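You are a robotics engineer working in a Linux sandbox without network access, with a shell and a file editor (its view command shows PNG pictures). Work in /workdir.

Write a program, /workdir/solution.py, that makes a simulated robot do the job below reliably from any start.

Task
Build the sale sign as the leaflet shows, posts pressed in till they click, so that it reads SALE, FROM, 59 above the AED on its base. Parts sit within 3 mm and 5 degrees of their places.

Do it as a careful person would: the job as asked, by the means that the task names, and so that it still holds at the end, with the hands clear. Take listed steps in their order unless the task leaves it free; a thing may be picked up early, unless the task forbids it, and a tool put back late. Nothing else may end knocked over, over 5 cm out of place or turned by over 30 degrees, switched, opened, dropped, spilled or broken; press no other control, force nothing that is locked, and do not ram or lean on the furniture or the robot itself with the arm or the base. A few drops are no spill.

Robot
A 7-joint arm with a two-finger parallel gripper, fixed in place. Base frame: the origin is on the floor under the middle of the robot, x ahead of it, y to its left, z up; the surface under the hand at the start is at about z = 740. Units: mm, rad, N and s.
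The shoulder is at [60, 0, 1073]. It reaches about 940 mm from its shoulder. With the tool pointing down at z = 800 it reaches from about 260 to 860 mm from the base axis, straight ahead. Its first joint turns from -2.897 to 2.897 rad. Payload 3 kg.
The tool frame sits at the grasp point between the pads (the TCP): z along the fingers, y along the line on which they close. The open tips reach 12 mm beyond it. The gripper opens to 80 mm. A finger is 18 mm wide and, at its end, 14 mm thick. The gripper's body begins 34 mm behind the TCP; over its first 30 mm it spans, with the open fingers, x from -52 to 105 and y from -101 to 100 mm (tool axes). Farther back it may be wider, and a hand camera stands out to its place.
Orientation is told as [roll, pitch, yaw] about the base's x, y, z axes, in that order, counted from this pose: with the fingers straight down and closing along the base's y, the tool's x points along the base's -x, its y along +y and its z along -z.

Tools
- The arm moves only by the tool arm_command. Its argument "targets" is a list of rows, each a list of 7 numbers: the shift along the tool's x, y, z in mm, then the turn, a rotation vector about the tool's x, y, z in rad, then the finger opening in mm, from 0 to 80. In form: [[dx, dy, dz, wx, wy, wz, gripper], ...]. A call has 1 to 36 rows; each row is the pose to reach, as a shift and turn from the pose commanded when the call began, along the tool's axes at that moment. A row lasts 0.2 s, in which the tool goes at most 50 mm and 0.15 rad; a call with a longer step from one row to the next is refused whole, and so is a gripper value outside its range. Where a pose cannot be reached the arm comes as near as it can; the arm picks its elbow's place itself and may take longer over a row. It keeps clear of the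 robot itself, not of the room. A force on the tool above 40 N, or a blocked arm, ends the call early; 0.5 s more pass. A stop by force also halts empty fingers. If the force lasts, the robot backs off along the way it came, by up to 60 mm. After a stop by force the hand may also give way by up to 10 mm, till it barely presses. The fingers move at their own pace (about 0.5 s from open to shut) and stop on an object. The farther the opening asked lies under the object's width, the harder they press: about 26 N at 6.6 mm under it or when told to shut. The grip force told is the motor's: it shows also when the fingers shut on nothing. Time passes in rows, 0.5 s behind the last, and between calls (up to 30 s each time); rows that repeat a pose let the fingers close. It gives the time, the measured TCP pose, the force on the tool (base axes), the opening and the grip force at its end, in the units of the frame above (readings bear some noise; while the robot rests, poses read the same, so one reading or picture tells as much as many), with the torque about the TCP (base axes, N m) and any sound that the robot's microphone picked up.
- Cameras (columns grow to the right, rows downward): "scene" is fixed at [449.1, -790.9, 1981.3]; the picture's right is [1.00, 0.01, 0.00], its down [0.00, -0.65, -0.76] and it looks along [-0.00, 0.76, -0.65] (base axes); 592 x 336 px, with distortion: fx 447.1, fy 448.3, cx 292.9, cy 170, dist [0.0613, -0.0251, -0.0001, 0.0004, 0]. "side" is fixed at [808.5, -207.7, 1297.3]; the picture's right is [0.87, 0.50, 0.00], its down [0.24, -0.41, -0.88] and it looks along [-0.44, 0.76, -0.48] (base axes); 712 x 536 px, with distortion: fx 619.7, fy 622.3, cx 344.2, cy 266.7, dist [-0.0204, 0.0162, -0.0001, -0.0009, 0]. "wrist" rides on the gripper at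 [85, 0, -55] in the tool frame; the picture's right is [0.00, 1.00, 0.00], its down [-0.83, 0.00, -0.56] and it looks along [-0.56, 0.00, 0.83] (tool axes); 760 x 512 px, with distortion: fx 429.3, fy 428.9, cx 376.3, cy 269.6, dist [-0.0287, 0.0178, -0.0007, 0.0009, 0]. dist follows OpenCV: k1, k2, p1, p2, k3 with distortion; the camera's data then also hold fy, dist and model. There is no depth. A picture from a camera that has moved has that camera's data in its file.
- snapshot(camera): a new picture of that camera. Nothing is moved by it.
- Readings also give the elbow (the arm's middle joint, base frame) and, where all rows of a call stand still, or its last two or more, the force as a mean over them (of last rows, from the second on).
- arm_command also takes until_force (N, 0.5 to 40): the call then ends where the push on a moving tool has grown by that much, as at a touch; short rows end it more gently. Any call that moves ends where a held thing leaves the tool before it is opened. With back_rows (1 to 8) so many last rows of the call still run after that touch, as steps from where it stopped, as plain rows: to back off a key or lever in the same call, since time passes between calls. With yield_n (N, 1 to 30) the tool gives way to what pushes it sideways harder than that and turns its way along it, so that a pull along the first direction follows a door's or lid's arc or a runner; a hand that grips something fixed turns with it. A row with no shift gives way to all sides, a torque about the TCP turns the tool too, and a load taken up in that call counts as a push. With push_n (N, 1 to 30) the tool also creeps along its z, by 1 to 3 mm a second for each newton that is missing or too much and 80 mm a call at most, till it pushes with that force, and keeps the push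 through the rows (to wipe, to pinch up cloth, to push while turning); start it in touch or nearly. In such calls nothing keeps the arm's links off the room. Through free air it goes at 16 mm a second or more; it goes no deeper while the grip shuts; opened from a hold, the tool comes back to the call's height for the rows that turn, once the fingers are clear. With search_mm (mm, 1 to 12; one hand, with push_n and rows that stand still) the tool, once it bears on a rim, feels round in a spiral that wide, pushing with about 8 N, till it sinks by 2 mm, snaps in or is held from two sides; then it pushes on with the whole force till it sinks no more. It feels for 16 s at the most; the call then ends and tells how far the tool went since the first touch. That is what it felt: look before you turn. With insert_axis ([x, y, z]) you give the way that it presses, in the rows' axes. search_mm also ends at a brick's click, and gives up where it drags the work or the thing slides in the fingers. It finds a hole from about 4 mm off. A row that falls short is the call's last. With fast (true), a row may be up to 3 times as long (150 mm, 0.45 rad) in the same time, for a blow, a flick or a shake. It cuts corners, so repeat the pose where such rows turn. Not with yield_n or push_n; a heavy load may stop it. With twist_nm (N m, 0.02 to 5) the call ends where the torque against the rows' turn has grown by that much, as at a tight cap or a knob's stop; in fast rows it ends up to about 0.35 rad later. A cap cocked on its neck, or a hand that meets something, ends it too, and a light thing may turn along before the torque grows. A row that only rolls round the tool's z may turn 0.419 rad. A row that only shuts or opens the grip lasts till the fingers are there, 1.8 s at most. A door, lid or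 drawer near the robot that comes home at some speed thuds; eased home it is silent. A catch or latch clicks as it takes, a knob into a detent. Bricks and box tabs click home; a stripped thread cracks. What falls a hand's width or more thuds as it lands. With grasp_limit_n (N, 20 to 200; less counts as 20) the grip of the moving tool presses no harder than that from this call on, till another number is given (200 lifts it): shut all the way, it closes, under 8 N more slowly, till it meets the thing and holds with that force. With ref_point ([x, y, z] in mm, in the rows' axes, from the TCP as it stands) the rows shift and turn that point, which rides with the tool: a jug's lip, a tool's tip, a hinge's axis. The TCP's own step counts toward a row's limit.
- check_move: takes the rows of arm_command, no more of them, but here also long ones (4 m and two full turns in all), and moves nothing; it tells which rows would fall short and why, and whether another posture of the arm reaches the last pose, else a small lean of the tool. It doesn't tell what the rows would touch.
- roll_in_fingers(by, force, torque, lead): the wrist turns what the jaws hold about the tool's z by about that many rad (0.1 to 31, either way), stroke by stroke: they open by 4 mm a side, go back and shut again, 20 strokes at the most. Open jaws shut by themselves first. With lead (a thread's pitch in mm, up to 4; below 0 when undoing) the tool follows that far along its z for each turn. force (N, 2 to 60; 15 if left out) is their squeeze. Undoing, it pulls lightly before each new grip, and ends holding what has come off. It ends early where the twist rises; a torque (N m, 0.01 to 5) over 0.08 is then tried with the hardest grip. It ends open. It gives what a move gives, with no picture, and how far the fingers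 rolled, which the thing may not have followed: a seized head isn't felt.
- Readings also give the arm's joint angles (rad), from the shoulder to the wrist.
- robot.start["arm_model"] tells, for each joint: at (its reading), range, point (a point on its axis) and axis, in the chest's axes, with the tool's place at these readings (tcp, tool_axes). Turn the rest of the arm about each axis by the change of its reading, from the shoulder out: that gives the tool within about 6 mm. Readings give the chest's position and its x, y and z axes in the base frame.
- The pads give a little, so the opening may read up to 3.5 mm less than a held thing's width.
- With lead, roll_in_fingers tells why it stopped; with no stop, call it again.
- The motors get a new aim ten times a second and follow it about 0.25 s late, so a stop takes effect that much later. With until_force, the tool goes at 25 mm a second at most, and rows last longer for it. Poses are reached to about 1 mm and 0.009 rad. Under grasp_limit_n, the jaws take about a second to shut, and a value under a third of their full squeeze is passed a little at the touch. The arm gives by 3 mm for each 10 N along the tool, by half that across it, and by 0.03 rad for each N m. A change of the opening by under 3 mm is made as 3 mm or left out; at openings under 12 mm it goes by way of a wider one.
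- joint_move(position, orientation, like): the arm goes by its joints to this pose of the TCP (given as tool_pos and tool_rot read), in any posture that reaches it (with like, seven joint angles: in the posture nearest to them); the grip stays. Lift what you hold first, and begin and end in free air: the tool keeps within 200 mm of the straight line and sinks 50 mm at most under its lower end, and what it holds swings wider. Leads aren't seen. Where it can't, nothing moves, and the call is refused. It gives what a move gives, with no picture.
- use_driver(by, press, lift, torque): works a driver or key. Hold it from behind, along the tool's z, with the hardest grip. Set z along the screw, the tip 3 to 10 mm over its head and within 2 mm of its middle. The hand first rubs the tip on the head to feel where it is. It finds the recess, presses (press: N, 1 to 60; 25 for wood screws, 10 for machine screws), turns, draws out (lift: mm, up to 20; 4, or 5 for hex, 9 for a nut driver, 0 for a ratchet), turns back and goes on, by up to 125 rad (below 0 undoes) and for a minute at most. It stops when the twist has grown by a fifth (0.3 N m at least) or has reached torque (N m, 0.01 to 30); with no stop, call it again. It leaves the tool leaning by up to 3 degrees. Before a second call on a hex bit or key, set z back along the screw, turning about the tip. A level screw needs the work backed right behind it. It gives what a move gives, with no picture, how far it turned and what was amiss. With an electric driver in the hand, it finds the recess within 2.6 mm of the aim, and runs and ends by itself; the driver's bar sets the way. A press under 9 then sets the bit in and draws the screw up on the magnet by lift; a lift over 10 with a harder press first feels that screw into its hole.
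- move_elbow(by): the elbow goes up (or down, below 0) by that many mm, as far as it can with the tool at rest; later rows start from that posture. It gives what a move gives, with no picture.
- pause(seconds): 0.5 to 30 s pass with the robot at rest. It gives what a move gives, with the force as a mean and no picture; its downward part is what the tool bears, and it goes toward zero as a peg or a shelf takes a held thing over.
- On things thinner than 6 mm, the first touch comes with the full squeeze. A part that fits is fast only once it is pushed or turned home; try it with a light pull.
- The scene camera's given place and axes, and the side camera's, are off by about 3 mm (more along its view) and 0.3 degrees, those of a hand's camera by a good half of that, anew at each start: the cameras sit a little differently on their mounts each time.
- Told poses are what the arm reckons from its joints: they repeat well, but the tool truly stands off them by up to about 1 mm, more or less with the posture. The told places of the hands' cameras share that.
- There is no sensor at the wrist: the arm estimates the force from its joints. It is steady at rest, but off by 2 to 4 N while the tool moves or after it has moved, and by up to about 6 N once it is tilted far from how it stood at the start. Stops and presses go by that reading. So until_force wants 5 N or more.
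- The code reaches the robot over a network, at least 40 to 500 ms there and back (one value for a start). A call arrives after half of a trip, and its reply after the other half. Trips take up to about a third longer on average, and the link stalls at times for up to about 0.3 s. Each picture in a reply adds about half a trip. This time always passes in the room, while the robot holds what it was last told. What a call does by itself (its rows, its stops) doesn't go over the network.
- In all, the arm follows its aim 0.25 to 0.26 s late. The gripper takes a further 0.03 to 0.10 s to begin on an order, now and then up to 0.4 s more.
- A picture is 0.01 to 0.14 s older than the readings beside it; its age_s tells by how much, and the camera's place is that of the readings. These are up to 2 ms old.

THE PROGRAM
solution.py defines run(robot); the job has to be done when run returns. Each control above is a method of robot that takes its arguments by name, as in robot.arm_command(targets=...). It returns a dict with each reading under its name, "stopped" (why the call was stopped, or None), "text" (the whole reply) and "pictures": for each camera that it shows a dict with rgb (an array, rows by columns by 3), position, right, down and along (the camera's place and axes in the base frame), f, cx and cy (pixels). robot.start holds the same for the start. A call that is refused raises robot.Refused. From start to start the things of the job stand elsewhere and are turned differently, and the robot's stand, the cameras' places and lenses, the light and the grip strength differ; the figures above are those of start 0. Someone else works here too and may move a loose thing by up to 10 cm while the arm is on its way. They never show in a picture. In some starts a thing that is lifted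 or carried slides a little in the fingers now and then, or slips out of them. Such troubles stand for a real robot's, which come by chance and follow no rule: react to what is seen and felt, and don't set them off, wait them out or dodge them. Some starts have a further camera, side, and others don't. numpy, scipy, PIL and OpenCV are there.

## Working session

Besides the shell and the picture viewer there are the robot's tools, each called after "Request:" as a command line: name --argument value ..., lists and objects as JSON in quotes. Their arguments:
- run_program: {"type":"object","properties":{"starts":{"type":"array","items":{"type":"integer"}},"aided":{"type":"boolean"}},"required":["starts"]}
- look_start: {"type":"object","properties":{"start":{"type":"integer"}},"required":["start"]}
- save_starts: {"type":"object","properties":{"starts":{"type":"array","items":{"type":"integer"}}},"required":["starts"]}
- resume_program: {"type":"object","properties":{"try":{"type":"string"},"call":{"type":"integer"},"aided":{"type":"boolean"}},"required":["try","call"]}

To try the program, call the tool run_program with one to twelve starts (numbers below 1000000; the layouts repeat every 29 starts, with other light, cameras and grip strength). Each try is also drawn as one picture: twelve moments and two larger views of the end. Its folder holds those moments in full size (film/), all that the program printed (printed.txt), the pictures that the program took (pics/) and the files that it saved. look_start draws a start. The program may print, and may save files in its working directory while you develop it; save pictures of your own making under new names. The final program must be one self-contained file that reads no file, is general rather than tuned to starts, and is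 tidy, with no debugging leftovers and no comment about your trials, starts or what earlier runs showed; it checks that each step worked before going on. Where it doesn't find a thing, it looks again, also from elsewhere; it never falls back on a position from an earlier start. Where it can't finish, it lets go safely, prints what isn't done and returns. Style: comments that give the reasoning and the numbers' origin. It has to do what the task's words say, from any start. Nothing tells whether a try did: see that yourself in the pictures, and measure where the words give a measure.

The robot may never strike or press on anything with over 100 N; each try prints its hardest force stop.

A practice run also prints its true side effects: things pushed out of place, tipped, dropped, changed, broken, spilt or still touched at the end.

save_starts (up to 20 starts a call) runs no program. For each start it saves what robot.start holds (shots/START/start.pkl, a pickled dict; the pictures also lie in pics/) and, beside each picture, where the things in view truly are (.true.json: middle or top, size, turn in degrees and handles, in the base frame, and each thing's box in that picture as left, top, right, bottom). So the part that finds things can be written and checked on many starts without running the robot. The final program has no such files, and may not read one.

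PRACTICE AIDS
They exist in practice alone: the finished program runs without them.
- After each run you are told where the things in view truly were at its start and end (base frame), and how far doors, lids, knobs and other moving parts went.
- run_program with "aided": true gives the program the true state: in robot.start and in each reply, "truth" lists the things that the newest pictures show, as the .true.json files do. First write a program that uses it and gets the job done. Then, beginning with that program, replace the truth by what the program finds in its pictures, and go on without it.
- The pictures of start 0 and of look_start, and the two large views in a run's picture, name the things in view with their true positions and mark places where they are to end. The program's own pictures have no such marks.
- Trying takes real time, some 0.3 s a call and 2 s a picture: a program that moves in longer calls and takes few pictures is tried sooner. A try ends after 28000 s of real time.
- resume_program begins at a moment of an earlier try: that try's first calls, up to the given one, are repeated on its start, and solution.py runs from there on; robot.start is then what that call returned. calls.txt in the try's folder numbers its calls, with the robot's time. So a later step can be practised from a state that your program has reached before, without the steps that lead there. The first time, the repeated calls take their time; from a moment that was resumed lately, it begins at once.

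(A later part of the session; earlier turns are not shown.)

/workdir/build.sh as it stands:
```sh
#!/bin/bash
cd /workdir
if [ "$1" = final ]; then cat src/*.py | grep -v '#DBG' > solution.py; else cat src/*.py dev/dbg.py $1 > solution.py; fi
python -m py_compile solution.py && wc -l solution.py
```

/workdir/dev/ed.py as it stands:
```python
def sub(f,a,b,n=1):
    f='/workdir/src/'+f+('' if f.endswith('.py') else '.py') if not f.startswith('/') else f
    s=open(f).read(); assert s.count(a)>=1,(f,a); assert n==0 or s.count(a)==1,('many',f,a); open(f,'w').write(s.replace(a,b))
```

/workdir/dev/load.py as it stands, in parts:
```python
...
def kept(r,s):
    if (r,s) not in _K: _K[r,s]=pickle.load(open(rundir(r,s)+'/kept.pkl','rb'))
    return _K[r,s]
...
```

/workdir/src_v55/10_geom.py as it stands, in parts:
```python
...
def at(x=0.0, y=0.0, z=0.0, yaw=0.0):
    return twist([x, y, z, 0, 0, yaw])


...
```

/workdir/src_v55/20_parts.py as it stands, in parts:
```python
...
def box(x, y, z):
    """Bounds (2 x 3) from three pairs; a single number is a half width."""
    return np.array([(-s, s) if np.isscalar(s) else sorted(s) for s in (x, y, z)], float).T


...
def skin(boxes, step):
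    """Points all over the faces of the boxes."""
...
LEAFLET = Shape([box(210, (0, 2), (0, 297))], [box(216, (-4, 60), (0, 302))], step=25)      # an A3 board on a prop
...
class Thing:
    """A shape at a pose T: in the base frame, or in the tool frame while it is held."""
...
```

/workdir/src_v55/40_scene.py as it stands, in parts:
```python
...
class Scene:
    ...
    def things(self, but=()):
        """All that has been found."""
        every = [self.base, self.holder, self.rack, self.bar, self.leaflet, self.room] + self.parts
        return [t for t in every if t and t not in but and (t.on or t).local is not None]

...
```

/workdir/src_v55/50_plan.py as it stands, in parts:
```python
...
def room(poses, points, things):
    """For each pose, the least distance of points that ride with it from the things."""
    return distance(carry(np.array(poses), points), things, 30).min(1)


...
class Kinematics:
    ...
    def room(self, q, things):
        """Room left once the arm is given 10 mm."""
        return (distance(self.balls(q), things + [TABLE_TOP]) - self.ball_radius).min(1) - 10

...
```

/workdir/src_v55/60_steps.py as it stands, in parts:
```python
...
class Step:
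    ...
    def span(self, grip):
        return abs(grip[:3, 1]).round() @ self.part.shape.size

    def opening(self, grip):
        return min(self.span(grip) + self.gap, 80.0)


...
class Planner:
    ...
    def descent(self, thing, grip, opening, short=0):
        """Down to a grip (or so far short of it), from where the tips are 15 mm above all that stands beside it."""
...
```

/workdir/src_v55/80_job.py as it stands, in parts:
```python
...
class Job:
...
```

```bash
cd /workdir; grep -n "^def box" -A8 src/*.py; grep -n "^def skin" -A14 src/*.py; grep -n "^def finger_boxes" -A10 src/*.py; cat dev/mkres.py; sed -n 1,200p dev/dbg.py
```

```text
src/20_parts.py:8:def box(x, y, z):
src/20_parts.py-9-    """Bounds (2 x 3) from three pairs; a single number is a half width."""
src/20_parts.py-10-    return np.array([(-s, s) if np.isscalar(s) else sorted(s) for s in (x, y, z)], float).T
src/20_parts.py-11-
src/20_parts.py-12-
src/20_parts.py-13-def grid(*axes):
src/20_parts.py-14-    return np.stack(np.meshgrid(*axes, indexing="ij"), -1).reshape(-1, len(axes)).astype(float)
src/20_parts.py-15-
src/20_parts.py-16-
src/20_parts.py:17:def skin(boxes, step):
src/20_parts.py-18-    """Points all over the faces of the boxes."""
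src/20_parts.py-19-    points = []
src/20_parts.py-20-    for low, high in boxes:
src/20_parts.py-21-        p = grid(*[np.linspace(a, b, int(np.ceil((b - a) / step)) + 1) for a, b in zip(low, high)])
src/20_parts.py-22-        points.append(p[((p == low) | (p == high)).any(1)])
src/20_parts.py-23-    return np.vstack(points)
src/20_parts.py-24-
src/20_parts.py-25-
src/20_parts.py-26-class Shape:
src/20_parts.py-27-    """A union of boxes: `boxes` give the edges that a camera sees, `hull` the room it takes."""
src/20_parts.py-28-
src/20_parts.py-29-    def __init__(self, boxes, hull=None, step=4.0):
src/20_parts.py-30-        self.boxes = np.array(boxes)
src/20_parts.py-31-        self.hull = self.boxes if hull is None else np.array(hull)
src/30_vision.py:10:def finger_boxes(opening):
src/30_vision.py-11-    """The fingers in the tool frame: pads, and the wider knuckles behind them."""
src/30_vision.py-12-    return np.array([box(half, (side * (opening / 2 + inner), side * (opening / 2 + outer)), z)
src/30_vision.py-13-                     for side in (-1, 1) for half, inner, outer, z in ((9, 0, 15, (-9, 12)), (12, 5, 27, (-36, -9)))])
src/30_vision.py-14-
src/30_vision.py-15-
src/30_vision.py-16-def hidden(points, eye, boxes, grow):
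src/30_vision.py-17-    """Which points have one of the boxes between them and the eye."""
src/30_vision.py-18-    if len(points) > 10000:     # in halves, to spare memory
src/30_vision.py-19-        return np.concatenate([hidden(half, eye, boxes, grow) for half in np.array_split(points, 2)])
src/30_vision.py-20-    way = eye - points
# writes /tmp/r.py: a dev-only run() that takes up a logged try at picture i, for use with resume_program
import sys,pickle,base64,glob
r,s,i=map(int,sys.argv[1:4]); K=pickle.load(open(glob.glob(f'/workdir/runs/{r:03d}_start{s}')[0]+'/kept.pkl','rb')); k=dict(K[i]); k.pop('pic'); k.pop('truth')
k['prints']=next((x['prints'] for x in K[::-1] if x.get('prints')),None)
start=pickle.load(open(glob.glob('/workdir/shots/*/start.pkl')[0],'rb'))
open('/tmp/r.py','w').write('''
import base64
_K=_pk.loads(base64.b64decode(%r))
def _survey(self):
    k=_K; S=self.scene; every=[S.base,S.holder,S.rack,S.bar]+S.parts
    for t,(n,on,local,held) in zip(every,k['state']): t.name,t.on,t.local,t.held=n,None if on is None else every[on],local,False
    S.leaflet=Thing('leaflet',LEAFLET,k['leaflet'][1]); S.room.local=k['room']; self.mount=k['mount']
    for t,p in zip(every,k.get('prints') or []): t.print=p
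    for t,f in zip(every,k['flags']): t.lost,t.read=f
    self.done=[t for t in every if t.on is S.base]; self.arm.grip=0.0 if self.arm.opening<2 else self.arm.opening
    return True
Job.survey=_survey; Job.read_cards=Job.arrange=lambda self: True
_adv=Job.advance
Job.advance=lambda self,step,later: step.part in self.done or _adv(self,step,later)
_PLAN.update(%s)
'''%(base64.b64encode(pickle.dumps(k)),sys.argv[4] if len(sys.argv)>4 else ''))
import pickle as _pk, time as _time
np.set_printoptions(precision=2, suppress=True, linewidth=200)
_LOG=[]; _KEPT=[]; _STATE={'t':0,'truth':None}
def _fmt(a):
    if isinstance(a,(float,np.floating)): return '%.2f'%a
    if isinstance(a,np.ndarray): return '['+' '.join('%.1f'%x if abs(x)>=10 else '%.2f'%x for x in a.ravel())+']'
    if isinstance(a,(list,tuple)): return '('+' '.join(_fmt(x) for x in a)+')'
    return str(a)
def log(*a): _LOG.append('%5.0f #%d '%(_STATE['t'],len(_KEPT)-1)+' '.join(_fmt(x) for x in a))
def odd(r):
    _STATE['t']=r['time_s']
    extra=[l for l in r['text'].split('\n') if l.split(':')[0] not in ('time_s','tool_pos','tool_rot','contact_force','torque','opening','finger_force','joint angles','elbow','chest position','chest axes','mean force','stops so far') and not l.startswith('joints allow') and 'changed by as much' not in l and l.strip()]
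    if extra: log('  !!',extra)
    leg=_STATE.pop('leg',None)
    if leg and r['stopped']: log('  LEG',leg[0],leg[1],np.array(r['joint angles']))
def _picture(self):
    r=self.robot.snapshot(camera='wrist'); _STATE['truth']=r.get('truth'); return r['pictures']['wrist']
Arm.picture=_picture
def keep(job,view):
    p=dict(view.lens); p['rgb']=cv2.imencode('.png',p['rgb'])[1]
    S=job.scene; every=[S.base,S.holder,S.rack,S.bar]+S.parts
    _KEPT.append(dict(pic=p,opening=view.opening,mount=view.mount,q=job.arm.q,T=job.arm.T,truth=_STATE['truth'],t=_STATE['t'],prints=[t.print for t in every] if any(t.lost for t in every) else None,room=S.room.local,flags=[(t.lost,t.read) for t in every],leaflet=S.leaflet and (S.leaflet.shape.boxes,S.leaflet.T),
        state=[(t.name,None if t.on is None else every.index(t.on),t.local,t.held) for t in every]))
def compare(job):
    T=_STATE['truth']
    if not T: return
    for t in (T if isinstance(T,list) else T['things']):
        for n,th in (('sign base',job.scene.base),('post holder',job.scene.holder),('card rack',job.scene.rack),('black top bar',job.scene.bar)):
            if t['name']==n and not th.held and th.local is not None: log('truth',n,th.T[:2,3]-t['centre'][:2],np.degrees(wrap(yaw_of(th.T)-np.radians(t['yaw']))))
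def finish():
    import resource; log('rss',resource.getrusage(resource.RUSAGE_SELF).ru_maxrss//1000)
    open('log.txt','w').write('\n'.join(_LOG)+'\n'); _pk.dump(_KEPT,open('kept.pkl','wb'))
_NAMES={'first long post':'long post','second long post':'long post','short post':'short post','5':'five','9':'nine','FROM':'red word','SALE':'white word','top bar':'top bar'}
def true_of(part):
    T=[t for t in (_STATE['truth'] or []) if _NAMES.get(part.name,'?') in t['name']]
    if part.local is not None: T=sorted(T,key=lambda t:norm(t['centre']-carry(part.T,part.shape.middle)))[:1]
    return [(np.array(t['centre']),t['tilt']) for t in T]
_PLAN={'drop':0.0,'slide':0.0,'only':None}; _HAD=set()
def mishap(job,when,way=None):
    part,arm=job.load,job.arm
    if part is None or (part.name,when) in _HAD: return
    _HAD.add((part.name,when))
    if _PLAN['only'] and part.name not in _PLAN['only']: return
    rng=np.random.default_rng(int(abs(job.scene.base.T[0,3])*1000)+len(_HAD))
    if when=='lift' and rng.random()<_PLAN['slide']:
        s=rng.uniform(5,14 if part.shape in CARDS else 11 if part.shape is BAR else 23); th=rng.normal()*0.02
        arm.jaws(arm.opening+5); arm.move(raised(arm.aim,s)@twist([0,0,0,0,th,0])); arm.jaws(0); log('FORCED SLIDE',s,th*1e3)
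    if when=='carry' and rng.random()<_PLAN.get(part.name,_PLAN['drop']):
        f=rng.uniform(0.15,0.9); K=job.kinematics; q=way[0]+f*(way[1]-way[0]); T=K.forward(q)[0]; arm.jump(T,q)
        d=unit(K.forward(q+0.05*(way[1]-way[0]))[0][:3,3]-T[:3,3])*rng.uniform(3,12); d=inv(T)[:3,:3]@d
        rows=[[*(d*(i+1)).tolist(),0,0,0,0 if i<1 else arm.opening+8] for i in range(4)]
        arm.aim=arm.aim@twist(rows[-1][:6]); arm.note(arm.robot.arm_command(targets=rows)); arm.grip=1.; arm.jaws(0); log('FORCED DROP',f,arm.T[:3,3]); job.went(True)
_look=Job.look
def _kept_look(self):
    view=_look(self); keep(self,view); return view
Job.look=_kept_look
```

```bash
cd /workdir/dev; cat > e.py <<'EOF'
from ed import sub
sub('60_steps','''    def transfer(self, step, thorough=True):''','''    def alone(self, step, grip):
        """Whether the pads would meet nothing else as they shut on the part. A fallen one may lean on its neighbour."""
        inner, outer = max(step.span(grip) / 2 - 4, 0), step.opening(grip) / 2
        swept = skin([box(9, (side * inner, side * outer), (-9, 12)) for side in (-1, 1)], 3)
        return room([step.part.T @ grip], swept, self.scene.things(but=[step.part]))[0] > 0

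    def transfer(self, step, thorough=True):''')
sub('60_steps','''            descent = self.descent(step.part, grip, step.opening(grip))
            for place''','''            descent = (step.part.on or self.alone(step, grip)) and self.descent(step.part, grip, step.opening(grip))
            for place''')
EOF
python e.py; cd ..; ./build.sh; sed -n 36,125p src/20_parts.py
```

```text
2405 solution.py
        for b, k, i, j in itertools.product(self.boxes, range(3), (0, 1), (0, 1)):
            u, v, length = (k + 1) % 3, (k + 2) % 3, b[1, k] - b[0, k]
            count = max(4, int(length / step))       # short edges tell as much as long ones
            inset = min(length * 0.35, step / 2)
            p = np.zeros((count, 3))
            p[:, k], p[:, u], p[:, v] = np.linspace(b[0, k] + inset, b[1, k] - inset, count), b[i, u], b[j, v]
            # Where boxes meet flush there is no edge to see.
            out_u, out_v = 0.1 * (2 * i - 1) * axes[u], 0.1 * (2 * j - 1) * axes[v]
            one, other, both = (self.holds(p + d) for d in (out_u - out_v, out_v - out_u, out_u + out_v))
            p = p[~(one | other | both) | ((one != other) & both)]
            rows.append(np.c_[p, np.tile(np.r_[axes[k], 10 * out_u, 10 * out_v], (len(p), 1))])
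        self.edge, self.along, *self.faces = np.hsplit(np.vstack(rows), 4)     # faces: the two that meet there

    def holds(self, points):
        p = points[:, None]
        return ((p > self.boxes[:, 0]) & (p < self.boxes[:, 1])).all(-1).any(1)


def socket_block(half_x, half_y, z, sockets):
    """A block along x with a 16 x 12 socket at each of these places."""
    ends = [-half_x] + [x + side for x in sockets for side in (-8, 8)] + [half_x]
    return ([box(half_x, (side * 6, side * half_y), z) for side in (-1, 1)]
            + [box(ends[i:i + 2], 6, z) for i in range(0, len(ends), 2)])


def post_shape(height, pin):
    """An H section with a groove to either side, counted from the shoulder over its tenon. Its core tapers at the top."""
    tenon = box(7.5, 5.5, (-TENON, 0))
    pins = [box(3, 3, (height, height + pin - 2))] if pin else []      # round, and pointed: a box of about its look
    flanges = [box((5 * i, 11 * i), (2 * j, 8 * j), (0, height)) for i, j in grid((-1, 1), (-1, 1))]
    return Shape([box(5, 8, (0, height - 4)), box(4, 8, (height - 4, height)), tenon] + flanges + pins,
                 [box(11, 8, (0, height)), tenon, box(3.5, 3.5, (0, height + pin))], step=3)


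TENON, PIN = 18.0, 13.0
LONG, SHORT = 192.0, 98.0               # the posts from shoulder to top
BASE_TOP, HOLDER_TOP, RACK_FLOOR, RAIL_TOP = 34.0, 29.0, 8.0, 22.0
POST_X = 82.0                           # the outer sockets of the base, and the bar's holes
HOLDER_X = 60.0
SLOTS = (-62.5, -2.5, 62.5)             # the rack's slots, from its front to its back

# The things on the table have their origin on it, under their middle, and face their own -y.
BASE = Shape([box(110, 50, (0, 12.5))] + socket_block(100, 20, (12.5, BASE_TOP), (-POST_X, 0, POST_X)),
             [box(110, 50, (0, 12.5)), box(100, 20, (0, BASE_TOP))])
HOLDER = Shape([box(100, 35, (0, 10))] + socket_block(90, 20, (10, HOLDER_TOP), (-HOLDER_X, 0, HOLDER_X)),
               [box(100, 35, (0, 10)), box(90, 20, (10, HOLDER_TOP))])
RACK = Shape([box(124.5, 87, (0, RACK_FLOOR))]
             + [box(124.5, (y + side * 2.5, y + side * 10), (RACK_FLOOR, RAIL_TOP)) for y in SLOTS for side in (-1, 1)],
             [box(125, 87.5, (0, RACK_FLOOR))] + [box(125, (y - 10.5, y + 10.5), (0, RAIL_TOP)) for y in SLOTS], step=6)
BAR = Shape([box(98, 11, (0, 16))], step=3)
LONG_POST, SHORT_POST = post_shape(LONG, PIN), post_shape(SHORT, 0)
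# Cards stand on their origin, printed on the -y face.
NUMBER, FROM, SALE = (Shape([box(w / 2, 1.5, (0, h))], step=3) for w, h in ((70, 100), (152, 40), (152, 50)))
POSTS, CARDS = (LONG_POST, SHORT_POST), (NUMBER, FROM, SALE)
# Counted from the middle of the table top: a wall at its left end, and the kit's carton in the corner there.
TABLE_HALF = np.array([600.0, 400.0])
ROOM = Shape([box((-800, -600), 1500, (-700, 1200)), box((-600, -280), (190, 400), (0, 100))], step=200)
RIM = Shape([box(*TABLE_HALF, (-1, 0))], step=6)
LEAFLET = Shape([box(210, (0, 2), (0, 297))], [box(216, (-4, 60), (0, 302))], step=25)      # an A3 board on a prop
LEAFLET_LEAN = 0.47


def in_slot(shape, x, y, yaw, turn):
    """The pose in the rack of a card that stands there, turned in its own plane by quarters."""
    return at(x, y, RACK_FLOOR + shape.size[0 if turn else 2] / 2, yaw) @ twist([0, 0, 0, 0, turn, 0]) @ at(*-shape.middle)


def slotted(shape, local):
    """Whether a card at this pose in the rack's frame stands in a slot, on any of its edges."""
    corners = carry(local, grid(*shape.hull[0].T))
    foot = corners[np.argsort(corners[:, 2])[:4]]
    return (abs(local[1, 1]) > 0.98 and abs(foot[:, 0].mean()) < RACK.high[0]
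            and min(norm(foot.mean(0)[1:] - (y, RACK_FLOOR)) for y in SLOTS) < 4)


class Thing:
    """A shape at a pose T: in the base frame, or in the tool frame while it is held."""

    def __init__(self, name, shape, local, on=None):
        self.name, self.shape = name, shape
        self.on, self.local = on, local     # the thing that it stands in and moves with, and its pose there
        self.held = False
        self.lost = False       # it has moved by itself: T is only where it was last
        self.vouched = False    # it was thought lost, but was found where it had been
        self.print = None       # of a card: how its front looks
        self.read = True        # of a card: whether that print was seen since it fell, so that its top is known

    @property
    def T(self):
        return self.local if self.on is None else self.on.T @ self.local
```

Request:
run_program --starts '[164]'

```text
start 164: the program ran to its end; ended at 648 s after 321 calls; force stops 0; side effects: none; picture: runs/056_start164/film.png
truly, at the start (base frame, mm): sign base middle [517.0, 633.0, 757.0], turned -45.0 degrees; number nine card middle [180.0, 838.0, 798.0], turned -43.0 degrees; number five card middle [306.0, 723.0, 798.0], turned -43.0 degrees; red word strip middle [166.0, 681.0, 768.0], turned -43.0 degrees; white word strip middle [207.0, 725.0, 773.0], turned -43.0 degrees; black top bar middle [380.0, 482.0, 748.0], turned 157.0 degrees; long post middle [689.0, 392.0, 862.0], turned -73.0 degrees; short post middle [672.0, 449.0, 809.0], turned -73.0 degrees; long post middle [707.0, 334.0, 862.0], turned -73.0 degrees
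truly, at the end (base frame, mm): sign base middle [503.0, 607.0, 757.0], turned -44.0 degrees; number nine card middle [531.0, 579.0, 824.0], turned -45.0 degrees; number five card middle [474.0, 636.0, 824.0], turned -44.0 degrees; red word strip middle [503.0, 607.0, 894.0], turned -44.0 degrees; white word strip middle [503.0, 606.0, 939.0], turned -44.0 degrees; black top bar middle [503.0, 607.0, 974.0], turned -45.0 degrees; long post middle [561.0, 550.0, 868.0], turned -44.0 degrees; short post middle [503.0, 607.0, 814.0], turned -44.0 degrees; long post middle [444.0, 664.0, 868.0], turned -45.0 degrees; number three card middle [245.0, 762.0, 798.0], turned -42.0 degrees
Trying again: the second long post slipped out of the fingers.
The sign is built.
```

```bash
cd /workdir; grep -n "== FROM" -A6 runs/056_start164/log.txt; grep -n "slide" runs/056_start164/log.txt; python - <<'EOF'
import pickle,numpy as np
np.set_printoptions(precision=2,suppress=True)
K=pickle.load(open('runs/056_start164/kept.pkl','rb'))
print(len(K), [i for i,k in enumerate(K) if k['prints']])
k=K[-1]
for s in k['state']: print(s[0],s[1],s[2][:3,3],np.degrees(np.arctan2(s[2][1,0],s[2][0,0])))
EOF
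```

```text
221:  463 #61 == FROM
222-  463 #61 plan base 1.27 [15.0 -0.00 33.0] [0.00 0.00 -1.00] [0.00 0.00 134.0] [0.00 0.00 -1.00]
223-  463 #61 way 2 (1092 875) [1.35 0.47 0.03 1.98 -0.09 0.64 -0.96]
224-  468 #62 check card rack 0.94 [-0.53 -0.85 0.00 0.00 0.00 -1.75]
225-  468 #62 check FROM 0.98 [0.80 -2.92 0.05 -65.5 0.03 1.74]
226-  477 #63 grasp off [-0.41 -0.76 -0.62 -11.6 0.59 -3.94] 2.70
227-  479 #64 held (0.55 0.55) [0.06 -0.48 -4.45]
23:   69 #10 slide base [-14.0 -28.0 0.00] 60 [0.00 0.00 -1.00]
193:  385 #51 slide card rack [0.00 -56.0 0.00] 38 [0.00 0.00 -1.00]
288:  616 #86 slide card rack [-0.04 36.9 0.00] 38 [0.00 0.00 -1.00]
90 [12, 31, 32, 33, 34, 35, 36, 53, 88]
base None [503.22 607.76 740.  ] -43.99736022271835
post holder None [690.92 392.25 740.  ] -72.78689543810425
card rack None [201.48 713.04 740.  ] -41.90928823598616
top bar 0 [  0.   0. 226.] 0.0
first long post 0 [82.  0. 34.] 0.0
short post 0 [ 0.  0. 34.] 0.0
second long post 0 [-82.   0.  34.] 0.0
9 0 [41.  0. 34.] 0.0
3 2 [-1.07 63.59  7.77] -0.2885545475509077
5 0 [-41.   0.  34.] 0.0
FROM 0 [  0.   0. 134.] 0.0
SALE 0 [  0.   0. 174.] 0.0
```

```bash
cd /workdir/dev; cat > mk164.py <<'EOF'
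import sys,pickle,base64,numpy as np
K=pickle.load(open('/workdir/runs/056_start164/kept.pkl','rb')); k=dict(K[61]); k.pop('pic'); k.pop('truth')
k['prints']=K[88]['prints']
st=[list(s) for s in k['state']]
st[0][2]=st[0][2].copy(); st[0][2][:2,3]=(514.3,608.5)
st[2][2]=st[2][2].copy(); st[2][2][:2,3]=(197,655)
print([(s[0],s[1],s[2][:3,3].round()) for s in st])
k['state']=st
open('/tmp/r.py','w').write('''
import base64
_K=_pk.loads(base64.b64decode(%r))
def _survey(self):
    k=_K; S=self.scene; every=[S.base,S.holder,S.rack,S.bar]+S.parts
    for t,(n,on,local,held) in zip(every,k['state']): t.name,t.on,t.local,t.held=n,None if on is None else every[on],local,False
    S.leaflet=Thing('leaflet',LEAFLET,k['leaflet'][1]); S.room.local=k['room']; self.mount=k['mount']
    for t,p in zip(every,k.get('prints') or []): t.print=p
    F=S.strips[0]; F.on,F.local,F.lost=None,at(230,630,740,-0.75),True
    self.done=[t for t in every if t.on is S.base]; self.arm.grip=0.0 if self.arm.opening<2 else self.arm.opening
    return True
Job.survey=_survey; Job.read_cards=Job.arrange=lambda self: True
_adv=Job.advance
Job.advance=lambda self,step,later: step.part in self.done or _adv(self,step,later)
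'''%(base64.b64encode(pickle.dumps(k)),))
EOF
python mk164.py; cd ..; ./build.sh /tmp/r.py
```

```text
[('base', None, array([514., 608., 740.])), ('post holder', None, array([691., 392., 740.])), ('card rack', None, array([197., 655., 740.])), ('top bar', None, array([379., 481., 740.])), ('first long post', 0, array([82.,  0., 34.])), ('short post', 0, array([ 0.,  0., 34.])), ('second long post', 0, array([-82.,   0.,  34.])), ('9', 0, array([41.,  0., 34.])), ('3', 2, array([-1., 64.,  8.])), ('5', 0, array([-41.,   0.,  34.])), ('FROM', 2, array([  9., -60.,   8.])), ('SALE', 2, array([ 9., -3.,  8.]))]
2419 solution.py
```

Request:
resume_program --try "runs/055_start164" --call 191

```text
start 164: the program ran to its end; ended at 858 s after 240 calls; force stops 0; side effects: none; picture: runs/057_start164/film.png
truly, at the start (base frame, mm): sign base middle [517.0, 633.0, 757.0], turned -45.0 degrees; number nine card middle [180.0, 838.0, 798.0], turned -43.0 degrees; number five card middle [306.0, 723.0, 798.0], turned -43.0 degrees; red word strip middle [166.0, 681.0, 768.0], turned -43.0 degrees; white word strip middle [207.0, 725.0, 773.0], turned -43.0 degrees; black top bar middle [380.0, 482.0, 748.0], turned 157.0 degrees; long post middle [689.0, 392.0, 862.0], turned -73.0 degrees; short post middle [672.0, 449.0, 809.0], turned -73.0 degrees; long post middle [707.0, 334.0, 862.0], turned -73.0 degrees
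truly, at the end (base frame, mm): sign base middle [514.0, 608.0, 757.0], turned -44.0 degrees; number nine card middle [543.0, 580.0, 824.0], turned -44.0 degrees; number five card middle [484.0, 637.0, 824.0], turned -44.0 degrees; red word strip middle [514.0, 609.0, 894.0], turned -44.0 degrees; white word strip middle [514.0, 608.0, 939.0], turned -44.0 degrees; black top bar middle [514.0, 608.0, 974.0], turned 136.0 degrees; long post middle [455.0, 665.0, 868.0], turned 136.0 degrees; short post middle [514.0, 608.0, 814.0], turned 136.0 degrees; long post middle [572.0, 551.0, 868.0], turned -44.0 degrees; number three card middle [244.0, 725.0, 798.0], turned -42.0 degrees; card rack middle [202.0, 679.0, 751.0], turned -42.0 degrees
Trying again: the SALE is not where it was.
Trying again: the top bar slipped out of the fingers.
Trying again: the top bar has shifted in the fingers.
Trying again: the top bar is not where it was.
Trying again: the top bar has shifted in the fingers.
The sign is built.
```

```bash
cd /workdir; grep -v "way \|cand\|!!" runs/057_start164/log.txt | cut -c1-170 | sed -n 1,140p
```

```text
  377 #-1 == first long post
  377 #-1 == short post
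  377 #-1 == second long post
  377 #-1 == 5
  377 #-1 == 9
  377 #-1 == FROM
  377 #-1 search FROM [230.0 630.0 760.0]
  394 #2 found 3 0.85 [228.1 646.8 777.8] ()
  415 #5 found 3 0.77 [227.8 647.3 784.6] ()
  415 #5 orient (0.00 0.73 0.00 -0.55)
  415 #5 lies None True [-0.06 -0.05 1.00] [227.8 647.3 784.6]
  415 #5 plan base 2.13 [57.0 -0.00 33.0] [0.00 0.00 -1.00] [0.00 0.00 134.0] [0.00 0.00 -1.00]
  426 #6 check base 0.79 [-0.28 -2.75 0.00 0.00 0.00 -14.2]
  434 #7 check FROM 0.68 [-1.15 1.12 -0.00 0.00 -0.00 -20.6]
  439 #8 grasp off [-0.58 -1.30 -0.37 -4.25 -1.61 1.52] 2.70
  442 #9 held (0.31 0.39) [0.10 -0.35 67.7]
  442 #9 load 0.31 [0.75 -0.00 0.31 -0.00 1.01 0.00] 0.91
  446 #10 held (0.37 0.44) [0.25 -0.48 62.4]
  446 #10 load 0.37 [0.76 -0.00 0.31 0.00 1.07 0.00] 0.92
  452 #11 held (0.37 0.54) [-0.22 0.04 73.3]
  452 #11 load 0.54 [-0.22 -0.00 0.04 -0.00 73.3 -0.00] 10.05
  456 #12 held (0.49 0.46) [0.35 -0.40 -5.86]
  456 #12 load 0.49 [-0.02 0.00 -0.00 0.00 0.26 0.00] 0.04
  462 #13 held (0.49 0.45) [0.45 -0.57 -10.8]
  462 #13 load 0.49 [-0.03 0.00 0.01 0.00 0.00 0.00] 0.03
  462 #13 check base 0.75 [0.57 -0.25 0.00 0.00 0.00 -3.62]
  462 #13 off [0.37 -0.45 7.42 0.10 0.38 4.62]
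  464 #14 check base 0.78 [-0.49 -0.12 0.00 0.00 0.00 0.36]
  464 #14 off [0.77 -0.44 3.15 -0.30 0.62 4.32]
  466 #15 check base 0.78 [0.63 -0.02 0.00 0.00 0.00 -0.90]
  466 #15 off [-0.76 0.55 2.30 0.08 0.24 -3.54]
  468 #16 check base 0.77 [-0.84 -0.03 0.00 0.00 0.00 0.99]
  468 #16 off [0.49 -0.27 0.31 0.28 0.32 -4.43]
  470 #17 unmoved 0.99
  474 #17 down [0.00 0.00] False 47.81 48.00
  482 #18 check base 0.71 [-0.16 0.83 0.00 0.00 0.00 4.44]
  482 #18 seated FROM (0.88 0)
  482 #18 == SALE
  482 #18 plan base 0.73 [57.0 -0.00 43.0] [0.00 0.00 -1.00] [0.00 0.00 174.0] [0.00 0.00 -1.00]
  488 #19 check card rack 0.53 [-0.11 3.04 0.00 0.00 0.00 5.83]
  488 #19 check SALE 0.29 [0.61 0.51 -0.08 -30.8 -0.07 -2.15]
  488 #19 TROUBLE the SALE is not where it was
  488 #19 search SALE [199.5 660.7 773.0]
  504 #22 found 3 1.44 [210.0 672.3 773.0] ()
  526 #25 found 3 1.56 [209.3 671.2 772.7] ()
  526 #25 orient (0.97 0.00 0.44 0.00)
  526 #25 lies card rack True [0.00 -0.10 1.00] [209.3 671.2 772.7]
  526 #25 plan base 1.18 [57.0 -0.00 43.0] [0.00 0.00 -1.00] [0.00 0.00 174.0] [0.00 0.00 -1.00]
  539 #26 check card rack 0.85 [0.21 0.17 0.00 0.00 0.00 0.22]
  539 #26 check SALE 0.93 [-0.30 -0.52 -0.06 -10.1 0.00 0.47]
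  546 #27 grasp off [-0.89 -0.60 -0.40 7.02 -5.58 6.00] 2.70
  548 #28 held (0.39 0.38) [0.07 -0.48 8.32]
  548 #28 load 0.39 [-0.01 0.00 0.03 0.00 0.39 -0.00] 0.09
  553 #29 held (0.44 0.43) [0.11 -0.50 8.47]
  553 #29 load 0.44 [0.03 0.00 0.00 0.00 0.62 0.00] 0.11
  559 #30 held (0.58 0.58) [0.18 -0.62 6.80]
  559 #30 load 0.58 [0.01 0.00 -0.00 -0.00 0.54 0.00] 0.08
  559 #30 check base 0.83 [-0.72 -3.37 0.00 0.00 0.00 -27.3]
  559 #30 off [0.93 2.67 7.30 1.76 -2.54 29.4]
  562 #31 check base 0.75 [-0.08 -0.01 0.00 0.00 0.00 -0.27]
  562 #31 off [0.67 -0.02 3.24 1.86 -2.98 2.58]
  564 #32 unmoved 0.99
  569 #32 down [0.00 0.00] False -0.30 0.00
  578 #33 check base 0.74 [0.09 0.49 0.00 0.00 0.00 4.18]
  578 #33 seated SALE (0.95 0)
  578 #33 == top bar
  578 #33 plan base 0.92 [-28.0 0.00 15.0] [0.00 0.00 -1.00] [0.00 0.00 226.0] [0.00 0.00 -1.00]
  586 #34 check base 0.74 [0.20 -0.59 0.00 0.00 0.00 -0.64]
  598 #35 check top bar 0.88 [0.58 0.60 0.00 0.00 0.00 0.13]
  603 #36 grasp off [-0.58 -1.08 0.20 -0.21 -2.37 -1.00] 21.40
  606 #37 held (0.63 0.68) [-0.20 -0.37 -10.7]
  606 #37 load 0.63 [-0.29 0.00 0.14 0.00 -6.05 0.00] 0.73
  612 #37 TROUBLE the top bar slipped out of the fingers
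  612 #37 search top bar [378.6 482.2 748.7]
  629 #40 found 3 0.98 [416.9 476.2 750.3] ()
  651 #43 found 3 0.97 [416.6 475.7 750.7] ()
  651 #43 lies None True [0.00 -1.00 0.00] [416.5 475.7 751.0]
  651 #43 plan table 1.42 [0.00 -4.00 8.00] [0.00 1.00 0.00] [376.1 399.9 39.5] [0.00 0.68 -0.73]
  666 #44 check top bar 1.00 [-0.00 0.00 0.22 0.00 -0.14 0.00]
  671 #45 grasp off [-0.87 -0.56 -0.23 -1.45 -1.50 -1.98] 15.60
  679 #46 held (0.10 0.29) [0.01 1.98 69.0]
  679 #46 load 0.29 [0.01 0.00 1.98 0.00 69.0 0.00] 8.85
  679 #46 TROUBLE the top bar has shifted in the fingers
  682 #47 held (0.17 0.44) [0.21 0.01 -87.3]
  682 #47 load 0.44 [0.21 0.00 0.01 0.00 -87.3 0.00] 8.72
  686 #48 held (0.49 0.22) [-0.26 -1.01 70.8]
  686 #48 load 0.49 [-0.01 0.00 0.16 0.00 -0.49 0.00] 0.21
  686 #48 off [0.42 -8.57 6.38 -3.27 -2.75 -4.16]
  691 #49 down [0.00 0.00] False 4.37 4.00
  694 #49 search top bar [376.1 405.7 785.0]
  713 #52 found 3 1.00 [373.5 451.3 747.8] ()
  732 #55 found 3 0.96 [373.2 450.8 748.0] ()
  732 #55 lies None True [0.00 0.00 1.00] [373.2 450.9 748.0]
  732 #55 plan base 1.08 [28.0 -0.00 15.0] [0.00 0.00 -1.00] [0.00 0.00 226.0] [0.00 0.00 -1.00]
  743 #56 check base 0.75 [0.80 -0.87 0.00 0.00 0.00 -10.2]
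  757 #57 check top bar 0.22 [0.44 5.40 0.00 0.00 0.00 -2.56]
  757 #57 TROUBLE the top bar is not where it was
  757 #57 search top bar [373.2 450.9 748.0]
  775 #60 found 3 0.96 [468.3 427.5 747.2] ()
  794 #63 found 3 0.97 [467.7 426.8 747.7] ()
  794 #63 lies None True [0.00 0.00 1.00] [467.7 426.8 748.0]
  794 #63 plan base 0.75 [-28.0 0.00 15.0] [0.00 0.00 -1.00] [0.00 0.00 226.0] [0.00 0.00 -1.00]
  803 #64 check base 0.73 [0.94 -0.39 0.00 0.00 0.00 12.5]
  815 #65 check top bar 0.79 [-0.01 -0.15 0.00 0.00 0.00 -0.44]
  820 #66 grasp off [0.04 -0.57 -0.34 -3.44 -0.45 -0.97] 21.80
  823 #67 held (0.64 0.57) [0.28 -1.24 -14.6]
  823 #67 load 0.64 [0.25 0.00 -1.17 0.00 4.65 0.00] 1.53
  833 #68 held (0.34 0.69) [0.11 0.11 71.3]
  833 #68 load 0.69 [0.11 0.00 0.11 0.00 71.3 0.00] 9.17
  833 #68 TROUBLE the top bar has shifted in the fingers
  835 #69 held (0.69 0.48) [0.04 -1.01 -25.4]
  835 #69 load 0.69 [-0.02 0.00 -0.26 0.00 -3.08 0.00] 0.65
  838 #70 held (0.62 0.56) [0.04 -0.92 -31.2]
  838 #70 load 0.62 [-0.01 0.00 -0.25 0.00 -2.86 0.00] 0.61
  838 #70 check base 0.67 [-0.67 -1.00 0.00 0.00 0.00 0.00]
  838 #70 off [1.43 0.60 8.25 0.98 -5.86 3.66]
  840 #71 check base 0.59 [0.03 -0.16 0.00 0.00 0.00 0.00]
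  840 #71 off [-0.36 0.05 3.23 -4.36 2.08 -4.60]
  844 #72 unmoved 0.99
  844 #72 down [0.00 0.00] True 1.18 0.00
  854 #73 check base 0.69 [0.33 1.83 0.00 0.00 0.00 5.23]
  854 #73 seated top bar 0.90 0.48
  857 #74 check base 0.73 [0.07 0.06 0.00 0.00 0.00 -1.47]
  857 #74 seated 9 (0.95 0)
  857 #74 seated 5 (0.92 0)
  857 #74 seated FROM (0.87 0)
  857 #74 seated SALE (0.95 0)
  857 #74 seated top bar 0.94 0.41
  857 #74 rss 277
```

```bash
cd /workdir; ./build.sh final; python dev/lint.py; rm -rf src_v55; cp -r src src_v58; cp solution.py /tmp/final_v58.py; md5sum solution.py
```

```text
2308 solution.py
unused def run 2300
longest [138, 138, 138, 139, 139, 139, 144, 146]
fed5593713d34f460f139cedf3f336b3  solution.py
```

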